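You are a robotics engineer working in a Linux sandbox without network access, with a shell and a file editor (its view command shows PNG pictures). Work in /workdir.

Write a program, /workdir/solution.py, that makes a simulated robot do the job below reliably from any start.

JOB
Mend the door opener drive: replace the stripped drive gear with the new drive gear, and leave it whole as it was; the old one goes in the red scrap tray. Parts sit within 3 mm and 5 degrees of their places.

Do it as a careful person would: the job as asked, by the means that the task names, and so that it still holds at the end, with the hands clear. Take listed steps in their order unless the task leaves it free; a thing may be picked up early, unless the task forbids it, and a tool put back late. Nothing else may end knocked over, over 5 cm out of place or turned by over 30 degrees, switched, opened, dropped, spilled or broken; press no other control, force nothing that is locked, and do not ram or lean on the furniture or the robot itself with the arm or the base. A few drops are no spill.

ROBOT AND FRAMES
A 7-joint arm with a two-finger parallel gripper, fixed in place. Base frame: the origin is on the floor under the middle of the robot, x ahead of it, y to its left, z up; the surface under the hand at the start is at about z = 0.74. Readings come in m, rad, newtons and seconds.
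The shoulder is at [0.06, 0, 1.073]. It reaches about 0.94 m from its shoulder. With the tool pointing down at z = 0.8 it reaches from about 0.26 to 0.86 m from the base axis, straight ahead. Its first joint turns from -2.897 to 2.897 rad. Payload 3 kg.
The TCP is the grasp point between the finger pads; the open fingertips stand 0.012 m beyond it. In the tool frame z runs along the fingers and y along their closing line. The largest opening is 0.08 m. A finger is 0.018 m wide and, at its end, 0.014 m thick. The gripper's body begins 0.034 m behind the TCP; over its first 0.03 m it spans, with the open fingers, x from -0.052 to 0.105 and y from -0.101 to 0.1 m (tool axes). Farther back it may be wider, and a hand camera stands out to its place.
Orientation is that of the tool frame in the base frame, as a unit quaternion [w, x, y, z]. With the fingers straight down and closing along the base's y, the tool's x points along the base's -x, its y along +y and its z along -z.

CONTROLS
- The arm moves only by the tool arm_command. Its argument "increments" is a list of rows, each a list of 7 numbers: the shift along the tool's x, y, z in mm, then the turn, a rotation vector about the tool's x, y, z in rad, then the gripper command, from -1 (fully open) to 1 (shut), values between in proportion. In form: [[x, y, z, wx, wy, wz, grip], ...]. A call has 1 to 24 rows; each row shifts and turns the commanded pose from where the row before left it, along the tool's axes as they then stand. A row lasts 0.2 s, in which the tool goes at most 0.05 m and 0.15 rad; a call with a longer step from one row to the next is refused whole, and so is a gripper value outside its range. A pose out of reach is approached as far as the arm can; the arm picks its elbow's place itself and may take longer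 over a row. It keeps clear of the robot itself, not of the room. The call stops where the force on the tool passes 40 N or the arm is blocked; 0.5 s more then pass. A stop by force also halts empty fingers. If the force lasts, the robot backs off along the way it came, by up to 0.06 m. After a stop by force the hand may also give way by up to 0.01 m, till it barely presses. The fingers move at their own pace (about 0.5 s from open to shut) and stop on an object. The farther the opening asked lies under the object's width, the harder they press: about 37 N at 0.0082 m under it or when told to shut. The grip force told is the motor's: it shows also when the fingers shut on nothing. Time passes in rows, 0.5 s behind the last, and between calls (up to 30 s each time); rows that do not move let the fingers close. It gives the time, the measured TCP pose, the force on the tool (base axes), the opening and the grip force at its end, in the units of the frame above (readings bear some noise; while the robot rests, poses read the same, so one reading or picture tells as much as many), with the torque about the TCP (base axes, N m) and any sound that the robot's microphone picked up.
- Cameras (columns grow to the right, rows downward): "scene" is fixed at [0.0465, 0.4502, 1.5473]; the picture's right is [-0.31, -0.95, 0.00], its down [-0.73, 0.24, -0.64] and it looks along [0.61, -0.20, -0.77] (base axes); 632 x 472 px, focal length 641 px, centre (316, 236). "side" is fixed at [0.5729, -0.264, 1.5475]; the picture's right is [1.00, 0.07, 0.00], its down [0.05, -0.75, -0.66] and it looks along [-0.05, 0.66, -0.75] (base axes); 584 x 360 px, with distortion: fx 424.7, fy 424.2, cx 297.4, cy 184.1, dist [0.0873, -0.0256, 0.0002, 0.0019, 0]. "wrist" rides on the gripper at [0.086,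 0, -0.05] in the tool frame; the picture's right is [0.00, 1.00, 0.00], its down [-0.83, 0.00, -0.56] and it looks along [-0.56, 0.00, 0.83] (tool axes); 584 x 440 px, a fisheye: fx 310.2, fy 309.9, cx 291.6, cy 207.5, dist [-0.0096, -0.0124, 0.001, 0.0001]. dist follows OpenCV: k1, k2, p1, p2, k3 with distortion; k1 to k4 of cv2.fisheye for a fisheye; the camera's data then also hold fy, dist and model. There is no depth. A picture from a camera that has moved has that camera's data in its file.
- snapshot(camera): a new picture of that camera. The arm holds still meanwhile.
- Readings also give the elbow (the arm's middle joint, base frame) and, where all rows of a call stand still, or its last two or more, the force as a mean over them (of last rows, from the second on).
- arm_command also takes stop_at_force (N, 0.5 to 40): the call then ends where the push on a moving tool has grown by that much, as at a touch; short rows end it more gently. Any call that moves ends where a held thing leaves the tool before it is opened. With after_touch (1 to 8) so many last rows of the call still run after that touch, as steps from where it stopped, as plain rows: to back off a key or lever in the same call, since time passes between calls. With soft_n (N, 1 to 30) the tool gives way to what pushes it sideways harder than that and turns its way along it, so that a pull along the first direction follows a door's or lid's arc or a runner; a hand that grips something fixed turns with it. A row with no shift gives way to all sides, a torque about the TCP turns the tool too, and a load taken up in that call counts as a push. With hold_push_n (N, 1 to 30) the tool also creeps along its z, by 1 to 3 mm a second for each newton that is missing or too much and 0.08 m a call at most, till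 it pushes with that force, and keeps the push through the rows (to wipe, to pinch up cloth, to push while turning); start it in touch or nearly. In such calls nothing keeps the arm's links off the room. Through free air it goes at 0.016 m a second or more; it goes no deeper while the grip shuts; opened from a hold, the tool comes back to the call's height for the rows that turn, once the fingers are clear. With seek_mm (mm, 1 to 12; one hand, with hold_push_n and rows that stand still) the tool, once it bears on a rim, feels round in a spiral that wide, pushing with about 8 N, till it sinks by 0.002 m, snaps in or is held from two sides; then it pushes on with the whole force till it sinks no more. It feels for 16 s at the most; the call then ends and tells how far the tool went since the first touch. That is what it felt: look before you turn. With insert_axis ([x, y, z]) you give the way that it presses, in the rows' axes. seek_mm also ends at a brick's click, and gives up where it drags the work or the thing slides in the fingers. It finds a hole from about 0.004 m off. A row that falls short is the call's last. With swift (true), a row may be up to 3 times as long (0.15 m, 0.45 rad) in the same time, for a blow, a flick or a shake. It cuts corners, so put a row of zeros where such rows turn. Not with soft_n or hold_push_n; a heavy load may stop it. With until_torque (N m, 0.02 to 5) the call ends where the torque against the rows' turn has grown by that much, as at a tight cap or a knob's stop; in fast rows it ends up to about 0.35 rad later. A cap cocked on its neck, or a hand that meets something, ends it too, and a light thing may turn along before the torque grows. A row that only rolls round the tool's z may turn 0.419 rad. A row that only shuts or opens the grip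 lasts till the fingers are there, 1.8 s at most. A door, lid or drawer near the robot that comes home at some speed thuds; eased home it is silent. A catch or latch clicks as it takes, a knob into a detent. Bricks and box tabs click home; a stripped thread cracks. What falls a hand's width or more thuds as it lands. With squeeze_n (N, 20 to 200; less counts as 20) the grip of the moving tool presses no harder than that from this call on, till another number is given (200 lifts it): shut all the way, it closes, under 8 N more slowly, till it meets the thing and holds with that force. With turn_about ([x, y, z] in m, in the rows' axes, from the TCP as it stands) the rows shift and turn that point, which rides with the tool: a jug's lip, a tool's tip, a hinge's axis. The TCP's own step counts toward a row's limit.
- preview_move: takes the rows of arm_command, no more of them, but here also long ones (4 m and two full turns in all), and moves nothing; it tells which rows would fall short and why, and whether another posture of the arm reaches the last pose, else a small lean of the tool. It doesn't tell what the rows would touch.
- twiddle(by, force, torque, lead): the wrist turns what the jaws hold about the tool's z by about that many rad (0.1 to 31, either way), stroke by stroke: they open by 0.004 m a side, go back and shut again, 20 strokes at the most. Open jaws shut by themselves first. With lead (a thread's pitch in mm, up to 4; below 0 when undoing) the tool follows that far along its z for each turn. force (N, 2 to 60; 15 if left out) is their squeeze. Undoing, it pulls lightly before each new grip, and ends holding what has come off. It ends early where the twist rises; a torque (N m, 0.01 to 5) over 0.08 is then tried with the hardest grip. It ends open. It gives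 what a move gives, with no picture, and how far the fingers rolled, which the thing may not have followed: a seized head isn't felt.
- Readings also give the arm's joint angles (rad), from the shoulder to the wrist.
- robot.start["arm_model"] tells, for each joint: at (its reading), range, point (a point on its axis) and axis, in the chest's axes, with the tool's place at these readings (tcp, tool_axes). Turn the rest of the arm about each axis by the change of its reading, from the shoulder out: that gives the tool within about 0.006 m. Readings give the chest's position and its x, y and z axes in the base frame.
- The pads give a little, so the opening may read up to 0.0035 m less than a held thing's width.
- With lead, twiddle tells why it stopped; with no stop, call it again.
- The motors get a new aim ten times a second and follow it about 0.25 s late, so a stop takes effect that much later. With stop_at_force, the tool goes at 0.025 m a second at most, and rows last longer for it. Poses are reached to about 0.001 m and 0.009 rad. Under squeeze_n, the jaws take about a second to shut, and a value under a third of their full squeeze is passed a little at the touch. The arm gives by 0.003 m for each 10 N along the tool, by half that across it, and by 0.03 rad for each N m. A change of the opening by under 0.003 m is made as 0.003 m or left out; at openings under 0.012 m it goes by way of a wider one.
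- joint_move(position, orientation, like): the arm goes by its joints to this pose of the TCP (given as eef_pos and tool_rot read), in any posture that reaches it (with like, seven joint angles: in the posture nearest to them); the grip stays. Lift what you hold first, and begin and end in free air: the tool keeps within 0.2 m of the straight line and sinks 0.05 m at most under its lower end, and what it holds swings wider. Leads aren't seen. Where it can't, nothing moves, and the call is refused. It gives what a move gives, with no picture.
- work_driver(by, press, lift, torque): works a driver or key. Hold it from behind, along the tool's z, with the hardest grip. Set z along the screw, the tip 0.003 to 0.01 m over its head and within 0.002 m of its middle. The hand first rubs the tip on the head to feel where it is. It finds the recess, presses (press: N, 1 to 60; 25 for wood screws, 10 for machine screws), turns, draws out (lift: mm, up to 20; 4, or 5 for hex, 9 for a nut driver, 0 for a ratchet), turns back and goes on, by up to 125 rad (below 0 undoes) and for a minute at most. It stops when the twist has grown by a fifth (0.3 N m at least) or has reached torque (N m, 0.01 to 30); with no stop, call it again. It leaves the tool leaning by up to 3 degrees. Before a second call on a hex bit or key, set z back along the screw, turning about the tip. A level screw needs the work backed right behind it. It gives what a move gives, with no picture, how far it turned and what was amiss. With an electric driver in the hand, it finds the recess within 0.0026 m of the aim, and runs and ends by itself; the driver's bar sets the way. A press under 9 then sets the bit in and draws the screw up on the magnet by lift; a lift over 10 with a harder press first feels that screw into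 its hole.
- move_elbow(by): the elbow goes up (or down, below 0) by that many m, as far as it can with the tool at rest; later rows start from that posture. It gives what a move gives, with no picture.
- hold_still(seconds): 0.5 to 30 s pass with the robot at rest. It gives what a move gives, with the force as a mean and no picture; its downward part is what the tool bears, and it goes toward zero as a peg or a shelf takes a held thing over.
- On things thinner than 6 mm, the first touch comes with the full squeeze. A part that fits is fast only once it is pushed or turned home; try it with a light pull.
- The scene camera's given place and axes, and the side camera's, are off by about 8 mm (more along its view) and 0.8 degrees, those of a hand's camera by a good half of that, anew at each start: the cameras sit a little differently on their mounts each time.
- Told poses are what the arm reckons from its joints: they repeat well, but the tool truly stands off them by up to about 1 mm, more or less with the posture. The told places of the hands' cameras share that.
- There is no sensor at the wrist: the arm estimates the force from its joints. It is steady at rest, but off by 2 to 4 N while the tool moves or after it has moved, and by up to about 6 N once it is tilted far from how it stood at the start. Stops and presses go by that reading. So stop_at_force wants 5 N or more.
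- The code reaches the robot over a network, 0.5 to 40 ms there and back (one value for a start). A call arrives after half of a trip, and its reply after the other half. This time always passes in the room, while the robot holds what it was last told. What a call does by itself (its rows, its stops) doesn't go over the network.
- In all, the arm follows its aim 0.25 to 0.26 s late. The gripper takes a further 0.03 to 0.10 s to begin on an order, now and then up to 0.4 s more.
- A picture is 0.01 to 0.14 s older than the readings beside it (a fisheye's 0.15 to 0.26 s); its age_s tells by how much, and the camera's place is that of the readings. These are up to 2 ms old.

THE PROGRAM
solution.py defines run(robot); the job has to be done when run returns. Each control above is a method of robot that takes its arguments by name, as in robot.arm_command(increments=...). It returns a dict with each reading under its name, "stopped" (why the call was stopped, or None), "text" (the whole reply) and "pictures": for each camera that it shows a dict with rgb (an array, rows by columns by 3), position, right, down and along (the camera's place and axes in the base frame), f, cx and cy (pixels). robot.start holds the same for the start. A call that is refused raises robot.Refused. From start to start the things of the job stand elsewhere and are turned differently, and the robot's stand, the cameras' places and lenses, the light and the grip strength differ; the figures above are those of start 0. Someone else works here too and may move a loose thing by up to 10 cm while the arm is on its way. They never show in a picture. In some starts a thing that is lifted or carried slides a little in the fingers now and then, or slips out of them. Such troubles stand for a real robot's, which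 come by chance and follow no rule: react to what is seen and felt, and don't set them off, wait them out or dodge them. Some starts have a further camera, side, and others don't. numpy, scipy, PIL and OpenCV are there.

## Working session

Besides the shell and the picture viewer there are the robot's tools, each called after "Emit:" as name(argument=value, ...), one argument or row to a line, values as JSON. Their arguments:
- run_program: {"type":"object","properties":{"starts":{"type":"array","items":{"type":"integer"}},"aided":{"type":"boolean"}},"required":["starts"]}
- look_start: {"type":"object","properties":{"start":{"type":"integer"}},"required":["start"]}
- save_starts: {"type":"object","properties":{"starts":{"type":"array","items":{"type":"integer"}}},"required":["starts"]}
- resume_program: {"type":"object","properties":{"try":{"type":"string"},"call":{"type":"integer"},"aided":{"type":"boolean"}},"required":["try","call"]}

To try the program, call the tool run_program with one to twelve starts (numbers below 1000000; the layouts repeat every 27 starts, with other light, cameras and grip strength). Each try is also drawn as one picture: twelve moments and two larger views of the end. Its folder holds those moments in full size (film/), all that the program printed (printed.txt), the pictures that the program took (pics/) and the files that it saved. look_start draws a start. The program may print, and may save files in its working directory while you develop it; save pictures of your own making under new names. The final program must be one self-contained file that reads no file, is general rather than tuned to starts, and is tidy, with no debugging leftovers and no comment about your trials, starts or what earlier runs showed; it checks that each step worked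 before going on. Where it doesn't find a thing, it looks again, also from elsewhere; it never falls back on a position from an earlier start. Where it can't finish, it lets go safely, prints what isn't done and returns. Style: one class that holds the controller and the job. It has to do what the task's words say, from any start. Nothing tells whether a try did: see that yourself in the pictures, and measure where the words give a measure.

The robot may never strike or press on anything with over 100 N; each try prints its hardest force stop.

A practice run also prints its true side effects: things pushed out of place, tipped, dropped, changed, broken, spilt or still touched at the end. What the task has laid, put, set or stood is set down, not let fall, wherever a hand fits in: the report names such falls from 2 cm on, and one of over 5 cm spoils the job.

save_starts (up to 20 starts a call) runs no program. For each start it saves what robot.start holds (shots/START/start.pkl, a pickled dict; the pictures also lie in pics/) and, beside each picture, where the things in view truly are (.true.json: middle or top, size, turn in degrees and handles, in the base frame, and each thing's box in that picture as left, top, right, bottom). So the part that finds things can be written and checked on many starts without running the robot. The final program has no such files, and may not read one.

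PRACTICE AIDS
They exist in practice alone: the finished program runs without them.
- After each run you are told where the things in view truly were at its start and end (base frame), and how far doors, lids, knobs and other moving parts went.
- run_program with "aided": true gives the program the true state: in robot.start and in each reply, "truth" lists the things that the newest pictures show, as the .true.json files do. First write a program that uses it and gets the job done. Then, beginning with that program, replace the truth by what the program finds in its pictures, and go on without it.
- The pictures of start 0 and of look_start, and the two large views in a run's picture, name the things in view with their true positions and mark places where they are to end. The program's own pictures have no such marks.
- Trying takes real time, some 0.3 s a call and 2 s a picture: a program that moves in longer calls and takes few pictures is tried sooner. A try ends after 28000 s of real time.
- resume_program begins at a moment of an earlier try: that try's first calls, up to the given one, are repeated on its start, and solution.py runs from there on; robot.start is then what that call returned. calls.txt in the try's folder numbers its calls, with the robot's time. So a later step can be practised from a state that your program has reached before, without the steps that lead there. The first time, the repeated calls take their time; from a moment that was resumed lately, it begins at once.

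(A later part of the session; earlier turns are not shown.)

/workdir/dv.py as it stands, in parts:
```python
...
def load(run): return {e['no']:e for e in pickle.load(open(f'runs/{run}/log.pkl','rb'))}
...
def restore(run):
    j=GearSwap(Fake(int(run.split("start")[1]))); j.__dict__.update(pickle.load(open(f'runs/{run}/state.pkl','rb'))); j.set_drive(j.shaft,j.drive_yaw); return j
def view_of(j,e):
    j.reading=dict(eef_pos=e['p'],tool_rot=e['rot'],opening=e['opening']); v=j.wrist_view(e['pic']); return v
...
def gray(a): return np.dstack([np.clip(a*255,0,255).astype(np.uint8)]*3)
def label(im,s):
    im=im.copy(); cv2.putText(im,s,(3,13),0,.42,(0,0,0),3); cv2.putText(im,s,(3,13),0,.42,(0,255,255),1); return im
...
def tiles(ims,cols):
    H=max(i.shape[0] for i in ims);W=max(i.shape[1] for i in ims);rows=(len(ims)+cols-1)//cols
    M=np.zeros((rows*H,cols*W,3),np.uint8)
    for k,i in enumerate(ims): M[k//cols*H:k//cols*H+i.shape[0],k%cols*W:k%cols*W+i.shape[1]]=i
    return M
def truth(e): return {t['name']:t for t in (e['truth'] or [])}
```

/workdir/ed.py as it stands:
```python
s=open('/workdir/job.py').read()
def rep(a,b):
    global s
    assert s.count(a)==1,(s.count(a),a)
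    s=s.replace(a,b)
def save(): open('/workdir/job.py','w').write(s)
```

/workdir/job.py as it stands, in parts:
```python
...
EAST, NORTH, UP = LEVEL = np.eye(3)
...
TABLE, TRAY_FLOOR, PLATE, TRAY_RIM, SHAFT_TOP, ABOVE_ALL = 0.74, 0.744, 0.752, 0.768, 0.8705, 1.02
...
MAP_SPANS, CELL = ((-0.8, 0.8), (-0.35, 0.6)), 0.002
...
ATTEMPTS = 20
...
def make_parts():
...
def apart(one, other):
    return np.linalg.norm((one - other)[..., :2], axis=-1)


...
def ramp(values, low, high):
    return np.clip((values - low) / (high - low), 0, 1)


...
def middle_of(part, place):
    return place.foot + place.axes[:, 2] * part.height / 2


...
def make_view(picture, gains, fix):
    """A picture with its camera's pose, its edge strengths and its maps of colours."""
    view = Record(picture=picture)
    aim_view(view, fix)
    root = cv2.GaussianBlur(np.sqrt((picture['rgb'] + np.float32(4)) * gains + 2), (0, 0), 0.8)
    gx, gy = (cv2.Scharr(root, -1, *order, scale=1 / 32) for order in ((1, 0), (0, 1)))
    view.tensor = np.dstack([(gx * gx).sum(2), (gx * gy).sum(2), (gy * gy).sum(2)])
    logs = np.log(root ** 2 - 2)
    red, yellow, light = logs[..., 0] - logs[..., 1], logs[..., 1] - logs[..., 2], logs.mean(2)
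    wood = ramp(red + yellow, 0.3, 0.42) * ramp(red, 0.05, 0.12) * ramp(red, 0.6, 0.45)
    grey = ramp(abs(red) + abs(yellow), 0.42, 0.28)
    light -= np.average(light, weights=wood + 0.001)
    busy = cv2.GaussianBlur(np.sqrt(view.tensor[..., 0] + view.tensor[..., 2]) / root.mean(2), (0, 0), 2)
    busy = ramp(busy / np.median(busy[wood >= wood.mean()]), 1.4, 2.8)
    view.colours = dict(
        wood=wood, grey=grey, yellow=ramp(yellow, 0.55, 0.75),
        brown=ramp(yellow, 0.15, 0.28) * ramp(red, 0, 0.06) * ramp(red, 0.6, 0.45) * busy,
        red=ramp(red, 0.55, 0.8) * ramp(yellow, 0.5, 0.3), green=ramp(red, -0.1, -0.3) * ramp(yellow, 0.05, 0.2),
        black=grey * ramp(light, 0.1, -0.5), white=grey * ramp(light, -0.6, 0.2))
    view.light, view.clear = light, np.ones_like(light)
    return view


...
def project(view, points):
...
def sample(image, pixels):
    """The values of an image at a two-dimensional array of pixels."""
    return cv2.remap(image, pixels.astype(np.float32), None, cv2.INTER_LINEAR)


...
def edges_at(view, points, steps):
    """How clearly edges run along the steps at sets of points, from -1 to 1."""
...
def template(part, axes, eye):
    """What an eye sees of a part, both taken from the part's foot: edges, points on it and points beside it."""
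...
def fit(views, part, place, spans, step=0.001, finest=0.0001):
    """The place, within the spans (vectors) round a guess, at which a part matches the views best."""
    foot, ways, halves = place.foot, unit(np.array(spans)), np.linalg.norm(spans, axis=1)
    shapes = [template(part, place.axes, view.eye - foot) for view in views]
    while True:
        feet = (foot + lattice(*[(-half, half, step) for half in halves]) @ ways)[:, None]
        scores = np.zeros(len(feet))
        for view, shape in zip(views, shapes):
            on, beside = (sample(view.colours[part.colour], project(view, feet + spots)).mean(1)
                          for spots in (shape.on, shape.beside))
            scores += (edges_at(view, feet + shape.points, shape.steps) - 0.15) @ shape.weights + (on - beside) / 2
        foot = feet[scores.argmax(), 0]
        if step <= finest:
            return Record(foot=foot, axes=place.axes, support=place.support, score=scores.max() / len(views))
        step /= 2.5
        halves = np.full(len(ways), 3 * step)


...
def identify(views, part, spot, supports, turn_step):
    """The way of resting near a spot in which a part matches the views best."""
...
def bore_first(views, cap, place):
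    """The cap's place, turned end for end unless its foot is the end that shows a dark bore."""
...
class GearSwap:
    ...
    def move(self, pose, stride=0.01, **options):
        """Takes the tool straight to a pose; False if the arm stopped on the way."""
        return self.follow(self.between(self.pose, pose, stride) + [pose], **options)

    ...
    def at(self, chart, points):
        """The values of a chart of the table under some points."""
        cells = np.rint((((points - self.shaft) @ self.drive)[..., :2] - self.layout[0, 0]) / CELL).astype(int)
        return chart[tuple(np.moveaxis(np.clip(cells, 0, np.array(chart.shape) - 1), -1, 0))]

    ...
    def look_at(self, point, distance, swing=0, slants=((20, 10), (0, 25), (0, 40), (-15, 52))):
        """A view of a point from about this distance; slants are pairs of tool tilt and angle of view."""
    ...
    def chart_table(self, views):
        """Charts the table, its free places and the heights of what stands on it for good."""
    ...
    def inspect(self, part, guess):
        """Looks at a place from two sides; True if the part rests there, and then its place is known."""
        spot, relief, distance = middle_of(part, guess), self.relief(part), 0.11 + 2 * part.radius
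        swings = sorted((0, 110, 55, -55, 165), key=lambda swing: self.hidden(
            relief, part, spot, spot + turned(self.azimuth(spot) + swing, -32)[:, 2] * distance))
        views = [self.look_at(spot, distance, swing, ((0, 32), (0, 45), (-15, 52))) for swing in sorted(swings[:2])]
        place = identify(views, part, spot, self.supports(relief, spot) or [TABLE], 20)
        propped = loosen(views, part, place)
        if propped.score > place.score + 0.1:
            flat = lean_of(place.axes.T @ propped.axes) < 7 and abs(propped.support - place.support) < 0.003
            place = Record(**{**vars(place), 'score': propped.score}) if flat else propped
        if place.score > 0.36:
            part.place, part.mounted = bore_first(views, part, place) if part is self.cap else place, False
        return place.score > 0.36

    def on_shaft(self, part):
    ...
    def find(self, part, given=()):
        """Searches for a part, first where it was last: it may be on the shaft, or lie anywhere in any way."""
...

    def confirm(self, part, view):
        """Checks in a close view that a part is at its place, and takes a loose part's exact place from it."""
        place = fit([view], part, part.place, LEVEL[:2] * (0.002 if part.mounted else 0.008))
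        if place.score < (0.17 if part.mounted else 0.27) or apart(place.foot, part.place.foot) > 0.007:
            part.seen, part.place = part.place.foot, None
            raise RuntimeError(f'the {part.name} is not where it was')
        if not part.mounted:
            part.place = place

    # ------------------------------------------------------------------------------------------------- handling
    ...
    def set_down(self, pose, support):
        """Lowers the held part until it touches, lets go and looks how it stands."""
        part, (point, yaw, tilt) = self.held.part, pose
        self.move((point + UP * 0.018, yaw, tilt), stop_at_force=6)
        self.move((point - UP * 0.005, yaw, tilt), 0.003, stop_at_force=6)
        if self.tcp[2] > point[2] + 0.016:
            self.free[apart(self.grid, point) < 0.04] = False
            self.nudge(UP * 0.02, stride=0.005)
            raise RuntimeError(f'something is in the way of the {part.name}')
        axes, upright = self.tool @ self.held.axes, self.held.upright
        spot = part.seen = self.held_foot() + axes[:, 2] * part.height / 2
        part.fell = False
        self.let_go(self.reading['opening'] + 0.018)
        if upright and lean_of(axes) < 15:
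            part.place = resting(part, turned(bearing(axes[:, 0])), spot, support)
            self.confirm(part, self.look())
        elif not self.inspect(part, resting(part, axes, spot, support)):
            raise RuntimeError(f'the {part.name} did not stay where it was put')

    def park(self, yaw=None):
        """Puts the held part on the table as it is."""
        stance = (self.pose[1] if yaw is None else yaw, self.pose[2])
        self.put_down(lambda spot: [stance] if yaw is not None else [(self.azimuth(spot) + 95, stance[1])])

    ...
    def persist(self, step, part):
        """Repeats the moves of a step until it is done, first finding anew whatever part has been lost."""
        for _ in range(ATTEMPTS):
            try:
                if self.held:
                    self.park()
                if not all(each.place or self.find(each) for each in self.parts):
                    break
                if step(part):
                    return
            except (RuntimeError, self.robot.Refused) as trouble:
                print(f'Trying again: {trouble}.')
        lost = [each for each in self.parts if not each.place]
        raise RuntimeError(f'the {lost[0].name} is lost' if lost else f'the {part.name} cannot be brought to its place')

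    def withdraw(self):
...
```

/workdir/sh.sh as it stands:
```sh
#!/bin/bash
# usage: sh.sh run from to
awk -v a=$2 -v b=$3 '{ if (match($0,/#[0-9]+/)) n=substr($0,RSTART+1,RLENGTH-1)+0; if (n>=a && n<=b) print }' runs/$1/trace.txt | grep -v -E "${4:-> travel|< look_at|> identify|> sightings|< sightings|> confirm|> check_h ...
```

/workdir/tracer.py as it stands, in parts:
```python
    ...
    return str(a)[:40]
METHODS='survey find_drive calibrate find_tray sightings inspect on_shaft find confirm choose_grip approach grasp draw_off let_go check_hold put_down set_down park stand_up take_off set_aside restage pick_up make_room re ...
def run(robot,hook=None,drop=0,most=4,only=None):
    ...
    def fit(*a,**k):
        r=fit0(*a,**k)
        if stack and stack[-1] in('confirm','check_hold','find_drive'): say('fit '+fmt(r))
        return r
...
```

View /workdir/v/a.png

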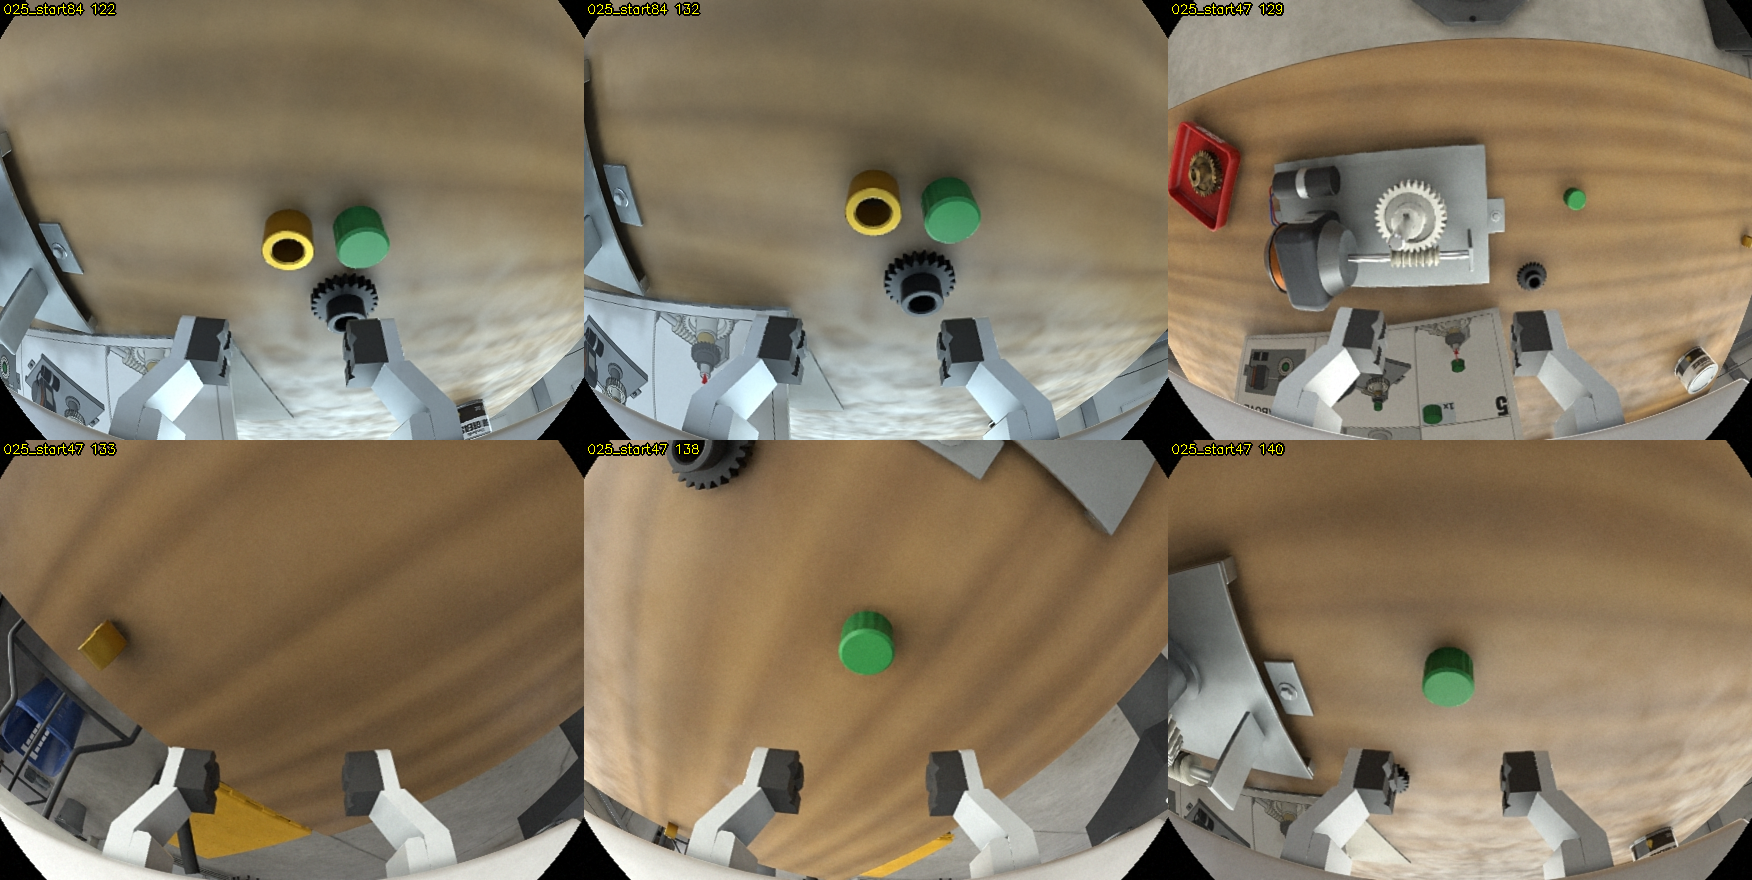

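```bash
cd /workdir && python - <<'EOF'
from ed import *
rep("wood=wood, grey=grey, yellow=ramp(yellow, 0.55, 0.75),","wood=wood, grey=grey, yellow=ramp(yellow, 0.55, 0.75) * ramp(red, -0.2, -0.08),")
save()
EOF
cat > o25.py <<'EOF'
from dv import *
from multiprocessing import Pool
import collections
def tint(v,part,place):
    sh=template(part,place.axes,v.eye-place.foot)
    return [float(sample(v.colours[part.colour],project(v,place.foot+s[None])).mean()) for s in (sh.on,sh.beside)]
def work(run):
    j=restore(run); j.held=None; L=load(run); out=[]; done=collections.Counter()
    for n in sorted(L):
        e=L[n]
        if not(e['tag'].endswith('inspect/look_at') or e['tag'].endswith('set_down') or e['tag'].endswith('mount/approach')) or not e['truth']: continue
        v=view_of(j,e); T=truth(e)
        for real in j.parts:
            if real.name not in T: continue
            c=np.array(T[real.name]['centre']); px=project(v,c); tl=T[real.name].get('tilt',0)
            if c[2]>.78 or np.linalg.norm(c-v.eye)>.2 or abs(px[0]-290)>90 or abs(px[1]-200)>70: continue
            key=(real.name,round(tl/45))
            if done[key]>=2: continue
            done[key]+=1
            sup=TRAY_FLOOR if apart(c,j.tray.middle)<.06 else PLATE if abs(j.at(j.fixtures,c)-PLATE)<.001 else TABLE
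            for model in j.parts:
                p=identify([v],model,c,[sup],45)
                out.append((run,n,real.name,tl,model.name,p.score,*tint(v,model,p)))
    return out
if __name__=='__main__':
    runs=[r[5:] for pat in ('025*','023*','024*') for r in sorted(glob.glob('runs/'+pat))]
    with Pool(8) as p: R=sum(p.map(work,runs),[])
    pickle.dump(R,open('conf.pkl','wb'))
    names=[p.name for p in make_parts()]
    for m in names:
        for r in names:
            a=np.array([x[5:] for x in R if x[2]==r and x[4]==m])
            if len(a): print(f'model {m[:8]:8} real {r[:8]:8} n={len(a):2} score {a[:,0].min():.2f}..{a[:,0].max():.2f}  on {a[:,1].min():.2f}..{a[:,1].max():.2f}  diff {(a[:,1]-a[:,2]).min():.2f}..{(a[:,1]-a[:,2]).max():.2f}', '<<<' if m==r else '')
EOF
nproc; time OMP_NUM_THREADS=1 python o25.py
```

```text
2
model retainer real retainer n=23 score 0.29..1.07  on 0.49..1.00  diff 0.46..0.96 <<<
model retainer real limit ge n=14 score 0.18..0.37  on 0.00..0.00  diff 0.00..0.00 
model retainer real shaft co n=16 score 0.40..0.56  on 0.00..0.00  diff 0.00..0.00 
model retainer real stripped n= 2 score 0.06..0.08  on 0.00..0.00  diff 0.00..0.00 
model retainer real new driv n=22 score 0.07..0.22  on 0.00..0.00  diff 0.00..0.00 
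model limit ge real retainer n=23 score 0.05..0.22  on 0.00..0.29  diff -0.02..0.14 
model limit ge real limit ge n=14 score 0.64..0.76  on 0.72..0.98  diff 0.65..0.92 <<<
model limit ge real shaft co n=16 score 0.26..0.37  on 0.00..0.02  diff -0.01..0.02 
model limit ge real stripped n= 2 score 0.09..0.14  on 0.01..0.24  diff 0.00..0.19 
model limit ge real new driv n=22 score 0.12..0.22  on 0.10..0.24  diff 0.07..0.24 
model shaft co real retainer n=23 score 0.12..0.46  on 0.00..0.00  diff -0.03..0.00 
model shaft co real limit ge n=14 score 0.29..0.54  on 0.00..0.00  diff 0.00..0.00 
model shaft co real shaft co n=16 score 1.04..1.22  on 0.78..0.99  diff 0.77..0.96 <<<
model shaft co real stripped n= 2 score 0.05..0.11  on 0.07..0.11  diff 0.06..0.06 
model shaft co real new driv n=22 score 0.04..0.16  on 0.00..0.00  diff 0.00..0.00 
model stripped real retainer n=23 score 0.04..0.19  on 0.04..0.52  diff -0.00..0.35 
model stripped real limit ge n=14 score 0.09..0.15  on 0.07..0.27  diff 0.01..0.20 
model stripped real shaft co n=16 score 0.13..0.21  on 0.15..0.44  diff 0.10..0.41 
model stripped real stripped n= 2 score 0.54..0.66  on 0.61..0.84  diff 0.59..0.83 <<<
model stripped real new driv n=22 score 0.05..0.14  on 0.00..0.23  diff -0.49..0.18 
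model new driv real retainer n=23 score -0.01..0.25  on 0.00..0.86  diff -0.03..0.50 
model new driv real limit ge n=14 score 0.03..0.16  on 0.02..0.67  diff -0.04..0.33 
model new driv real shaft co n=16 score 0.01..0.15  on 0.00..0.63  diff -0.10..0.25 
model new driv real stripped n= 2 score 0.23..0.27  on 0.01..0.09  diff -0.03..0.07 
model new driv real new driv n=22 score 0.52..0.73  on 0.85..0.96  diff 0.58..0.88 <<<
real	0m29.728s
user	0m56.:00s
sys	0m0.963s
```

```bash
cd /workdir && python - <<'EOF'
import pickle
R=pickle.load(open('conf.pkl','rb'))
for x in R:
    if x[2]==x[4] and (x[5]<.55 or x[6]<.6): print(x)
from ed import *
rep("""        scores = np.zeros(len(feet))
        for view, shape in zip(views, shapes):
            on, beside = (sample(view.colours[part.colour], project(view, feet + spots)).mean(1)
                          for spots in (shape.on, shape.beside))
            scores += (edges_at(view, feet + shape.points, shape.steps) - 0.15) @ shape.weights + (on - beside) / 2
        foot = feet[scores.argmax(), 0]
        if step <= finest:
            return Record(foot=foot, axes=place.axes, support=place.support, score=scores.max() / len(views))
""","""        scores, tints = np.zeros((2, len(feet)))
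        for view, shape in zip(views, shapes):
            on, beside = (sample(view.colours[part.colour], project(view, feet + spots)).mean(1)
                          for spots in (shape.on, shape.beside))
            scores += (edges_at(view, feet + shape.points, shape.steps) - 0.15) @ shape.weights + (on - beside) / 2
            tints += on
        foot = feet[scores.argmax(), 0]
        if step <= finest:
            return Record(foot=foot, axes=place.axes, support=place.support, score=scores.max() / len(views),
                          tint=tints[scores.argmax()] / len(views))
""")
rep('''    """The place, within the spans (vectors) round a guess, at which a part matches the views best."""''',
'''    """The place, within the spans (vectors) round a guess, at which a part matches the views best. Its score tells
    how well it does, and its tint how much of the part's colour shows there."""''')
rep("""        if place.score > 0.36:
            part.place, part.mounted = bore_first(views, part, place) if part is self.cap else place, False
        return place.score > 0.36
""","""        if place.score < 0.36 or place.tint < 0.25:
            return False
        part.place, part.mounted = bore_first(views, part, place) if part is self.cap else place, False
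        return True
""")
rep("""    def confirm(self, part, view):
        \"\"\"Checks in a close view that a part is at its place, and takes a loose part's exact place from it.\"\"\"
        place = fit([view], part, part.place, LEVEL[:2] * (0.002 if part.mounted else 0.008))
        if place.score < (0.17 if part.mounted else 0.27) or apart(place.foot, part.place.foot) > 0.007:
            part.seen, part.place = part.place.foot, None
            raise RuntimeError(f'the {part.name} is not where it was')
        if not part.mounted:
            part.place = place
""","""    def still_there(self, part, view):
        \"\"\"Whether a close view shows a part at its place; a loose part's exact place is taken from it.\"\"\"
        place = fit([view], part, part.place, LEVEL[:2] * (0.002 if part.mounted else 0.008))
        shows = place.score > 0.17 if part.mounted else place.score > 0.27 and place.tint > 0.2
        if not shows or apart(place.foot, part.place.foot) > 0.007:
            part.seen, part.place = part.place.foot, None
        elif not part.mounted:
            part.place = place
        return part.place is not None

    def confirm(self, part, view):
        if not self.still_there(part, view):
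            raise RuntimeError(f'the {part.name} is not where it was')

    def take_stock(self):
        \"\"\"Looks whether the parts that are waiting to be fitted are still at their places.\"\"\"
        for part in self.parts:
            if part.place and not part.mounted and part is not self.old:
                self.still_there(part, self.look_at(middle_of(part, part.place), 0.18))
""")
a=ed_s=open('job.py').read()
rep('''        """Repeats the moves of a step until it is done, first finding anew whatever part has been lost."""
        for _ in range(ATTEMPTS):
            try:
                if self.held:
                    self.park()
                if not all(each.place or self.find(each) for each in self.parts):
                    break
                if step(part):
                    return
            except (RuntimeError, self.robot.Refused) as trouble:
                print(f'Trying again: {trouble}.')
        lost = [each for each in self.parts if not each.place]
        raise RuntimeError(f'the {lost[0].name} is lost' if lost else f'the {part.name} cannot be brought to its place')
''','''        """Repeats the moves of a step until it is done. After any trouble it first learns anew where the parts are."""
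        troubled, lost = False, None
        for _ in range(ATTEMPTS):
            try:
                if self.held:
                    self.park()
                if troubled:
                    self.take_stock()
                troubled, lost = False, next((each for each in self.parts if not (each.place or self.find(each))), None)
                if lost:
                    break
                if step(part):
                    return
            except (RuntimeError, self.robot.Refused) as trouble:
                troubled = True
                print(f'Trying again: {trouble}.')
        raise RuntimeError(f'the {lost.name} is lost' if lost else f'the {part.name} cannot be brought to its place')
''')
rep("self.move((point - UP * 0.005, yaw, tilt), 0.003, stop_at_force=6)","self.move((point - UP * 0.005, yaw, tilt), 0.002, stop_at_force=6)")
save()
EOF
awk 'length>120' job.py; sed -i "s/ confirm choose_grip/ still_there take_stock choose_grip/; s/in('confirm',/in('still_there',/" tracer.py; sed -i 's/> confirm/> still_there/' sh.sh
```

```text
('025_start47', 193, 'stripped drive gear', 0, 'stripped drive gear', np.float64(0.5378892883689129), 0.6062092781066895, 0.020115433260798454)
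('025_start74', 26, 'new drive gear', 0, 'new drive gear', np.float64(0.5188156149629711), 0.898777425289154, 0.3020399212837219)
('023_start60', 43, 'retainer cap', 90, 'retainer cap', np.float64(0.2859239092100291), 0.49009060859680176, 0.034021031111478806)
```

```bash
cd /workdir && python - <<'EOF'
from ed import *
rep('''    def take_stock(self):
        """Looks whether the parts that are waiting to be fitted are still at their places."""
        for part in self.parts:
            if part.place and not part.mounted and part is not self.old:
                self.still_there(part, self.look_at(middle_of(part, part.place), 0.18))
''','''    def take_stock(self, thorough):
        """Finds the parts whose places are unknown and, if thorough, checks on the others that wait to be fitted.
        Gives a part that is nowhere to be seen, or None."""
        for part in sorted(self.parts, key=lambda part: part.place is not None):
            if thorough and part.place and not part.mounted and part is not self.old:
                self.still_there(part, self.look_at(middle_of(part, part.place), 0.18))
            if not (part.place or self.find(part)):
                return part
        return None
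''')
rep('''                if troubled:
                    self.take_stock()
                troubled, lost = False, next((each for each in self.parts if not (each.place or self.find(each))), None)
''','''                troubled, lost = False, self.take_stock(troubled)
''')
save()
EOF
python -c "import job"; awk 'length>120' job.py
```

```text
(no output)
```

Emit:
run_program(
  starts=[84,47,48,49,50,51,52,53],
  aided=true,
)

```text
start 84: the program ran to its end; ended at 395 s after 201 calls; force stops 0; side effects: none; picture: runs/026_start84/film.png
truly, at the start (base frame, m): new drive gear middle [0.493, 0.526, 0.756], turned 101.0 degrees; shaft collar middle [0.672, 0.431, 0.831], turned -45.0 degrees; limit gear middle [0.672, 0.431, 0.849], turned -45.0 degrees; retainer cap middle [0.672, 0.431, 0.869], turned -45.0 degrees; stripped drive gear middle [0.672, 0.431, 0.806], turned -135.0 degrees; red scrap tray top [0.798, 0.185, 0.744], turned -42.0 degrees
truly, at the end (base frame, m): new drive gear middle [0.672, 0.431, 0.806], turned -137.0 degrees; shaft collar middle [0.672, 0.432, 0.831], turned -45.0 degrees; limit gear middle [0.672, 0.431, 0.849], turned -46.0 degrees; retainer cap middle [0.672, 0.431, 0.869], turned -45.0 degrees; stripped drive gear middle [0.799, 0.185, 0.76], turned -76.0 degrees; red scrap tray top [0.798, 0.185, 0.744], turned -42.0 degrees; leaflet middle [0.831, 0.595, 0.873], turned -32.0 degrees; scrap tray middle [0.798, 0.185, 0.754], turned -42.0 degrees
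The drive is mended and the stripped gear is in the scrap tr

start 47: the program ran to its end; ended at 445 s after 227 calls; force stops 0; side effects: none; picture: runs/026_start47/film.png
truly, at the start (base frame, m): new drive gear middle [0.488, 0.611, 0.756], turned -38.0 degrees; shaft collar middle [0.566, 0.396, 0.831], turned -45.0 degrees; limit gear middle [0.566, 0.396, 0.849], turned -45.0 degrees; retainer cap middle [0.566, 0.396, 0.869], turned -45.0 degrees; stripped drive gear middle [0.566, 0.396, 0.806], turned -135.0 degrees; red scrap tray top [0.745, 0.127, 0.744], turned -76.0 degrees
truly, at the end (base frame, m): new drive gear middle [0.566, 0.396, 0.806], turned -136.0 degrees; shaft collar middle [0.566, 0.396, 0.831], turned -45.0 degrees; limit gear middle [0.566, 0.397, 0.849], turned -45.0 degrees; retainer cap middle [0.566, 0.396, 0.869], turned -45.0 degrees; stripped drive gear middle [0.744, 0.128, 0.76], turned -134.0 degrees; red scrap tray top [0.745, 0.127, 0.744], turned -76.0 degrees; leaflet middle [0.83, 0.512, 0.873], turned -35.0 degrees; scrap tray middle [0.745, 0.127, 0.754], turned -76.0 degrees
The drive is mended and the stripped gear is in the scrap tr

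start 48: the program ran to its end; ended at 701 s after 286 calls; force stops 0; side effects: none; picture: runs/026_start48/film.png
truly, at the start (base frame, m): new drive gear middle [0.44, 0.736, 0.756], turned 87.0 degrees; shaft collar middle [0.46, 0.431, 0.831], turned -45.0 degrees; limit gear middle [0.46, 0.431, 0.849], turned -45.0 degrees; retainer cap middle [0.46, 0.431, 0.869], turned -45.0 degrees; stripped drive gear middle [0.46, 0.431, 0.806], turned -135.0 degrees; red scrap tray top [0.68, 0.175, 0.744], turned -36.0 degrees; scrap tray middle [0.68, 0.175, 0.754], turned -36.0 degrees
truly, at the end (base frame, m): new drive gear middle [0.44, 0.736, 0.756], turned 87.0 degrees; shaft collar middle [0.46, 0.431, 0.831], turned -45.0 degrees; limit gear middle [0.46, 0.431, 0.849], turned -45.0 degrees; retainer cap middle [0.46, 0.431, 0.869], turned -45.0 degrees; stripped drive gear middle [0.46, 0.431, 0.806], turned -135.0 degrees; red scrap tray top [0.68, 0.175, 0.744], turned -36.0 degrees; scrap tray middle [0.68, 0.175, 0.754], turned -36.0 degrees
Looking again: the new drive gear was not found.
Stopped: the new drive gear was not found. Not done: take of

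start 49: the program ran to its end; ended at 345 s after 179 calls; force stops 0; side effects: none; picture: runs/026_start49/film.png
truly, at the start (base frame, m): new drive gear middle [0.321, 0.511, 0.756], turned -33.0 degrees; limit gear middle [0.495, 0.467, 0.849], turned -45.0 degrees; retainer cap middle [0.495, 0.467, 0.869], turned -45.0 degrees; stripped drive gear middle [0.495, 0.467, 0.806], turned -135.0 degrees; red scrap tray top [0.705, 0.269, 0.744], turned -43.0 degrees
truly, at the end (base frame, m): new drive gear middle [0.495, 0.467, 0.806], turned -135.0 degrees; limit gear middle [0.495, 0.467, 0.849], turned -45.0 degrees; retainer cap middle [0.495, 0.467, 0.869], turned -45.0 degrees; stripped drive gear middle [0.702, 0.271, 0.76], turned 43.0 degrees; red scrap tray top [0.705, 0.269, 0.744], turned -43.0 degrees; leaflet middle [0.722, 0.665, 0.873], turned -25.0 degrees; scrap tray middle [0.705, 0.269, 0.754], turned -43.0 degrees
The drive is mended and the stripped gear is in the scrap tr

start 50: the program ran to its end; ended at 352 s after 188 calls; force stops 0; side effects: none; picture: runs/026_start50/film.png
truly, at the start (base frame, m): new drive gear middle [0.529, 0.568, 0.756], turned -130.0 degrees; shaft collar middle [0.495, 0.396, 0.831], turned -45.0 degrees; limit gear middle [0.495, 0.396, 0.849], turned -45.0 degrees; retainer cap middle [0.495, 0.396, 0.869], turned -45.0 degrees; stripped drive gear middle [0.495, 0.396, 0.806], turned -135.0 degrees; red scrap tray top [0.733, 0.219, 0.744], turned -10.0 degrees
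truly, at the end (base frame, m): new drive gear middle [0.495, 0.396, 0.806], turned -135.0 degrees; shaft collar middle [0.495, 0.396, 0.831], turned -36.0 degrees; limit gear middle [0.495, 0.396, 0.849], turned -45.0 degrees; retainer cap middle [0.495, 0.396, 0.869], turned -45.0 degrees; stripped drive gear middle [0.731, 0.215, 0.76], turned 18.0 degrees; red scrap tray top [0.733, 0.219, 0.744], turned -10.0 degrees; scrap tray middle [0.733, 0.219, 0.754], turned -10.0 degrees; leaflet middle [0.808, 0.569, 0.873], turned -47.0 degrees
The drive is mended and the stripped gear is in the scrap tr

start 51: the program ran to its end; ended at 355 s after 182 calls; force stops 0; side effects: none; picture: runs/026_start51/film.png
truly, at the start (base frame, m): new drive gear middle [0.444, 0.459, 0.756], turned 105.0 degrees; shaft collar middle [0.566, 0.396, 0.831], turned -45.0 degrees; limit gear middle [0.566, 0.396, 0.849], turned -45.0 degrees; retainer cap middle [0.566, 0.396, 0.869], turned -45.0 degrees; stripped drive gear middle [0.566, 0.396, 0.806], turned -135.0 degrees; red scrap tray top [0.756, 0.187, 0.744], turned -64.0 degrees
truly, at the end (base frame, m): new drive gear middle [0.566, 0.395, 0.806], turned -135.0 degrees; shaft collar middle [0.566, 0.396, 0.831], turned -45.0 degrees; limit gear middle [0.566, 0.396, 0.849], turned -45.0 degrees; retainer cap middle [0.566, 0.396, 0.869], turned -45.0 degrees; stripped drive gear middle [0.754, 0.188, 0.76], turned 35.0 degrees; red scrap tray top [0.756, 0.187, 0.744], turned -64.0 degrees; leaflet middle [0.722, 0.589, 0.873], turned -35.0 degrees; scrap tray middle [0.756, 0.187, 0.754], turned -64.0 degrees
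The drive is mended and the stripped gear is in the scrap tr

start 52: the program ran to its end; ended at 355 s after 181 calls; force stops 0; side effects: none; picture: runs/026_start52/film.png
truly, at the start (base frame, m): new drive gear middle [0.316, 0.571, 0.756], turned 12.0 degrees; shaft collar middle [0.389, 0.431, 0.831], turned -45.0 degrees; limit gear middle [0.389, 0.431, 0.849], turned -45.0 degrees; retainer cap middle [0.389, 0.431, 0.869], turned -45.0 degrees; stripped drive gear middle [0.389, 0.431, 0.806], turned -135.0 degrees; red scrap tray top [0.661, 0.219, 0.744], turned -47.0 degrees
truly, at the end (base frame, m): new drive gear middle [0.389, 0.432, 0.806], turned -136.0 degrees; shaft collar middle [0.389, 0.432, 0.831], turned -45.0 degrees; limit gear middle [0.389, 0.432, 0.849], turned -45.0 degrees; retainer cap middle [0.389, 0.431, 0.869], turned -45.0 degrees; stripped drive gear middle [0.656, 0.221, 0.76], turned -140.0 degrees; red scrap tray top [0.661, 0.219, 0.744], turned -47.0 degrees; leaflet middle [0.514, 0.665, 0.873], turned -57.0 degrees; scrap tray middle [0.661, 0.219, 0.754], turned -47.0 degrees
The drive is mended and the stripped gear is in the scrap tr

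start 53: the program ran to its end; ended at 322 s after 165 calls; force stops 0; side effects: none; picture: runs/026_start53/film.png
truly, at the start (base frame, m): new drive gear middle [0.461, 0.667, 0.756], turned -120.0 degrees; limit gear middle [0.495, 0.396, 0.849], turned -45.0 degrees; retainer cap middle [0.495, 0.396, 0.869], turned -45.0 degrees; stripped drive gear middle [0.495, 0.396, 0.806], turned -135.0 degrees; red scrap tray top [0.718, 0.153, 0.744], turned -30.0 degrees
truly, at the end (base frame, m): new drive gear middle [0.495, 0.396, 0.806], turned -136.0 degrees; limit gear middle [0.496, 0.396, 0.849], turned -45.0 degrees; retainer cap middle [0.495, 0.396, 0.869], turned -45.0 degrees; stripped drive gear middle [0.72, 0.152, 0.76], turned -137.0 degrees; red scrap tray top [0.718, 0.153, 0.744], turned -30.0 degrees; leaflet middle [0.772, 0.487, 0.873], turned -28.0 degrees; scrap tray middle [0.718, 0.153, 0.754], turned -30.0 degrees
The drive is mended and the stripped gear is in the scrap tr
```

```bash
cd /workdir && python tr.py '026*' | cut -c1-400; W=170 ./sh.sh 026_start48 0 45 '> travel|> identify|snap$|< look_at|^ *#' | head -70
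cat > o26.py <<'EOF'
from dv import *
run='026_start48'; j=restore(run); L=load(run); ns=sorted(L)
ims=[label(L[n]['pic']['rgb'][:,:,::-1].copy(),str(n)) for n in (ns[1],ns[3],ns[4])]
v=view_of(j,L[ns[4]])
ims+=[gray(v.colours['white']),gray(v.colours['wood']),cv2.resize(gray((j.fixtures-.74)*10*.8+j.table*.2).transpose(1,0,2),(584,347))]
cv2.imwrite('v/a.png',tiles(ims,3)); print((np.array([.44,.736,0])-j.shaft)@j.drive)
EOF
python o26.py
```

```text
026_start47  0.61) 
  scrap:stripped@73 [83: old slipped] find insp+@90(0.590 0.225 L0 740 0.42) 
  mount:new@116 RETAKE 
  mount:retainer@202 [226: DONE] cpu 31
026_start48 find insp-x19 [143: Looking again: the new was not found.] find insp-x18 [285: Stopped: the new was not found. Not done: take of] cpu 131
026_start49  0.66) 
  mount:new@84 restage 
  mount:retainer@155 [178: DONE] cpu 21
026_start50  0.70) 
  remove:shaft@56 [63: collar slipped] find 
  mount:retainer@166 [187: DONE] cpu 21
026_start51  0.68) 
  mount:new@86 restage 
  mount:retainer@160 [181: DONE] cpu 21
026_start52  0.67) 
  mount:new@86 restage 
  mount:retainer@159 [180: DONE] cpu 20
026_start53  0.65) 
  mount:retainer@143 [164: DONE] cpu 20
026_start84  0.69) 
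  mount:new@88 restage [115: new slipped] find insp+@122(0.511 0.538 L0 740 0.70) 
  mount:retainer@176 [200: DONE] cpu 28
> prepare()
> survey()
> find_drive()
> look_at([0.4521 0.438  0.87  ], 0.3)
fit P([0.454  0.4311 0.861 ] lean 0 brg 0 sup 0.861 sc 1.03)
fit P([0.4537 0.4301 0.79  ] lean 0 brg 0 sup 0.790 sc 0.27)
> look_at([0.454  0.4311 0.752 ], 0.38)
fit P([0.4539 0.431  0.861 ] lean 0 brg 0 sup 0.861 sc 0.85)
fit P([0.4533 0.4309 0.79  ] lean 0 brg 0 sup 0.790 sc 0.19)
> plate_yaw(view4, [0.4539 0.431  0.861 ])
< plate_yaw = (315.2, 0.9097)
< find_drive = view4
> look_at([0.6669 0.1913 0.74  ], 0.38)
> look_at([0.227  0.5999 0.74  ], 0.38)
> look_at([0.4103 0.7561 0.74  ], 0.38)
> calibrate()
> plate_yaw(view4, [0.4593 0.4312 0.    ])
< plate_yaw = (315.2, 0.9136)
> find_tray((view4, view6, view9, view11))
> tray_in(view4, arr)
< tray_in = tray([0.6742 0.1815 0.768 ] 144 0.87)
> tray_in(view6, arr)
< tray_in = tray([0.6803 0.1752 0.768 ] 144 0.86)
> tray_in(view9, arr)
< tray_in = tray([0.6478 0.2027 0.768 ] 64 0.05)
> tray_in(view11, arr)
< tray_in = tray([0.791  0.5107 0.768 ] 0 0.00)
> find(new drive gear, (view4, view6, view9, view11))
> sightings(view4, new drive gear)
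< identify = P([0.4656 0.4946 0.7835] lean 90 brg 45 sup 0.752 sc 0.26)
< identify = P([0.5212 0.4476 0.7855] lean 136 brg 45 sup 0.752 sc 0.19)
< identify = P([0.6304 0.3893 0.7735] lean 136 brg 128 sup 0.740 sc 0.20)
< identify = P([0.474  0.3806 0.7835] lean 90 brg -135 sup 0.752 sc 0.24)
< sightings = (P([0.4656 0.4946 0.7835] lean 90 brg 45 sup 0.752 sc 0.26), P([0.474  0.3806 0.7835] lean 90 brg -135 sup 0.752 sc 0.24))
> sightings(view6, new drive gear)
< identify = P([0.6137 0.3633 0.7855] lean 136 brg 110 sup 0.752 sc 0.30)
< identify = P([0.7019 0.515  0.7735] lean 136 brg 32 sup 0.740 sc 0.19)
< identify = P([0.6365 0.578  0.7735] lean 136 brg -173 sup 0.740 sc 0.21)
< identify = P([0.5017 0.4629 0.7835] lean 90 brg 83 sup 0.752 sc 0.23)
< identify = P([0.5329 0.7    0.7735] lean 136 brg -45 sup 0.740 sc 0.21)
< sightings = (P([0.6137 0.3633 0.7855] lean 136 brg 110 sup 0.752 sc 0.30), P([0.6365 0.578  0.7735] lean 136 brg -173 sup 0.740 sc 0.21), P([0.5017 0.4629 0.7835] lean 
> sightings(view9, new drive gear)
< identify = P([0.4647 0.5255 0.7855] lean 136 brg -104 sup 0.752 sc 0.23)
< identify = P([0.706  0.515  0.7735] lean 136 brg -65 sup 0.740 sc 0.24)
< identify = P([0.5125 0.6701 0.7715] lean 90 brg -25 sup 0.740 sc 0.15)
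< identify = P([0.6418 0.3824 0.7715] lean 90 brg 148 sup 0.740 sc 0.23)
< identify = P([0.4408 0.41   0.7835] lean 90 brg -135 sup 0.752 sc 0.24)
< sightings = (P([0.4647 0.5255 0.7855] lean 136 brg -104 sup 0.752 sc 0.23), P([0.706  0.515  0.7735] lean 136 brg -65 sup 0.740 sc 0.24), P([0.6418 0.3824 0.7715] lean 
> sightings(view11, new drive gear)
< identify = P([0.3724 1.0224 0.7735] lean 136 brg 7 sup 0.740 sc 0.24)
< identify = P([0.4693 0.516  0.7715] lean 90 brg 45 sup 0.740 sc 0.30)
< identify = P([0.735  0.4936 0.7735] lean 136 brg -83 sup 0.740 sc 0.21)
< sightings = (P([0.3724 1.0224 0.7735] lean 136 brg 7 sup 0.740 sc 0.24), P([0.4693 0.516  0.7715] lean 90 brg 45 sup 0.740 sc 0.30), P([0.735  0.4936 0.7735] lean 136 b
> inspect(new drive gear, P([0.4693 0.516  0.7715] lean 90 brg 45 sup 0.740 sc 0.30))
> look_at([0.481  0.5277 0.7715], 0.173, 0, ((0, 32), (0, 45), (-15, 52)))
> look_at([0.481  0.5277 0.7715], 0.173, 110, ((0, 32), (0, 45), (-15, 52)))
< identify = P([0.4892 0.5207 0.7735] lean 136 brg -137 sup 0.740 sc 0.17) [1.4s]
> loosen((view27, view29), new drive gear, P([0.4892 0.5207 0.7735] lean 136 brg -137 sup 0.740 sc 0.17))
< loosen = P([0.4955 0.5291 0.755 ] lean 108 brg -135 sup 0.740 sc 0.24)
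< inspect = False [3.0s]
> inspect(new drive gear, P([0.6137 0.3633 0.7855] lean 136 brg 110 sup 0.752 sc 0.30))
> look_at([0.6097 0.3741 0.7736], 0.173, 55, ((0, 32), (0, 45), (-15, 52)))
> look_at([0.6097 0.3741 0.7736], 0.173, 110, ((0, 32), (0, 45), (-15, 52)))
< identify = P([0.6133 0.3745 0.7735] lean 136 brg 11 sup 0.740 sc 0.20)
> loosen((view31, view33), new drive gear, P([0.6133 0.3745 0.7735] lean 136 brg 11 sup 0.740 sc 0.20))
< loosen = P([0.6126 0.3764 0.7641] lean 136 brg 11 sup 0.740 sc 0.22)
< inspect = False [2.2s]
> look_at([0.4665 0.3959 0.74  ], 0.34, 0)
> sightings(view35, new drive gear)
< identify = P([0.5246 0.43   0.7855] lean 136 brg -149 sup 0.752 sc 0.21)
[-0.2284  0.2027  0.    ]
```

View /workdir/v/a.png

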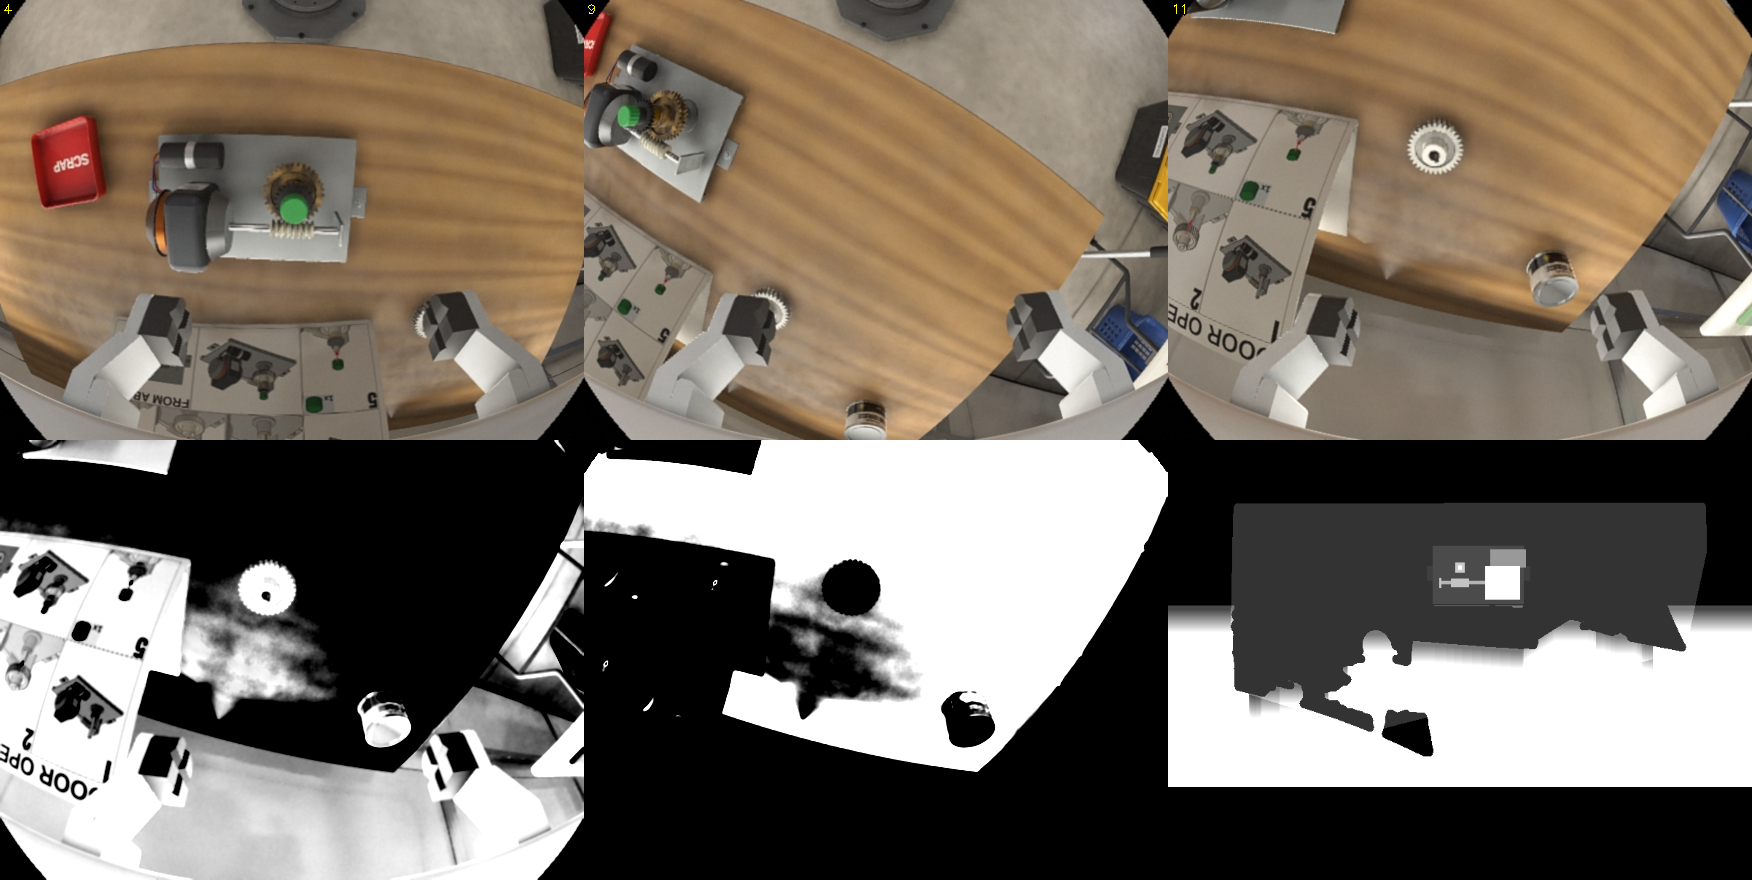

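```bash
cd /workdir && cat > o27.py <<'EOF'
from dv import *
run='026_start48'; j=restore(run); L=load(run); ns=sorted(L)
base=[view_of(j,L[n]) for n in (4,6,9,11)]
far=[n for n in ns if L[n]['tag'].endswith('find/look_at') and n<143]
print([(n,np.round((np.array(L[n]['p'])-j.shaft)@j.drive,2).tolist()) for n in far])
ims=[]
def chart(views,s):
    j.chart_table(views); im=gray(np.clip((j.fixtures-.74)*8,0,.8)+j.table*.2)
    c=np.rint((np.array([-.2284,.2027])-j.layout[0,0])/CELL).astype(int); im=im.transpose(1,0,2).copy(); cv2.circle(im,tuple(map(int,c)),16,(0,0,255),1)
    ims.append(label(cv2.resize(im,(584,347)),s))
for extra in ([far[5]],[far[10]],far[:7],far):
    chart(base+[view_of(j,L[n]) for n in extra],str(extra))
ims+= [L[far[5]]['pic']['rgb'][:,:,::-1].copy(),L[far[10]]['pic']['rgb'][:,:,::-1].copy()]
cv2.imwrite('v/a.png',tiles(ims,3))
import json
print([ {k:t[k] for k in t if k!='box'} for t in L[11]['truth'] if t['name'] in('leaflet','gear grease can')])
EOF
python o27.py
```

```text
[(35, [0.03, -0.02, 1.0]), (46, [0.32, -0.01, 1.0]), (57, [-0.28, -0.04, 1.0]), (65, [-0.24, 0.14, 1.0]), (75, [0.32, 0.15, 1.0]), (86, [-0.46, -0.05, 0.95]), (89, [0.54, 0.01, 1.0]), (92, [0.03, -0.02, 1.0]), (104, [0.31, -0.02, 1.0]), (107, [-0.28, -0.04, 1.0]), (118, [-0.14, 0.15, 0.95]), (124, [0.4, 0.08, 0.95]), (136, [-0.42, 0.05, 0.95]), (139, [0.6, -0.08, 0.95])]
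[{'name': 'gear grease can', 'centre': [0.368, 1.004, 0.77], 'size': [0.074, 0.072, 0.06], 'yaw': -37.0, 'tilt': 0, 'foot_top_z': [0.74, 0.8]}, {'name': 'leaflet', 'centre': [0.731, 0.598, 0.873], 'size': [0.42, 0.193, 0.265], 'yaw': -40.0, 'tilt': 0, 'foot_top_z': [0.74, 1.005]}]
```

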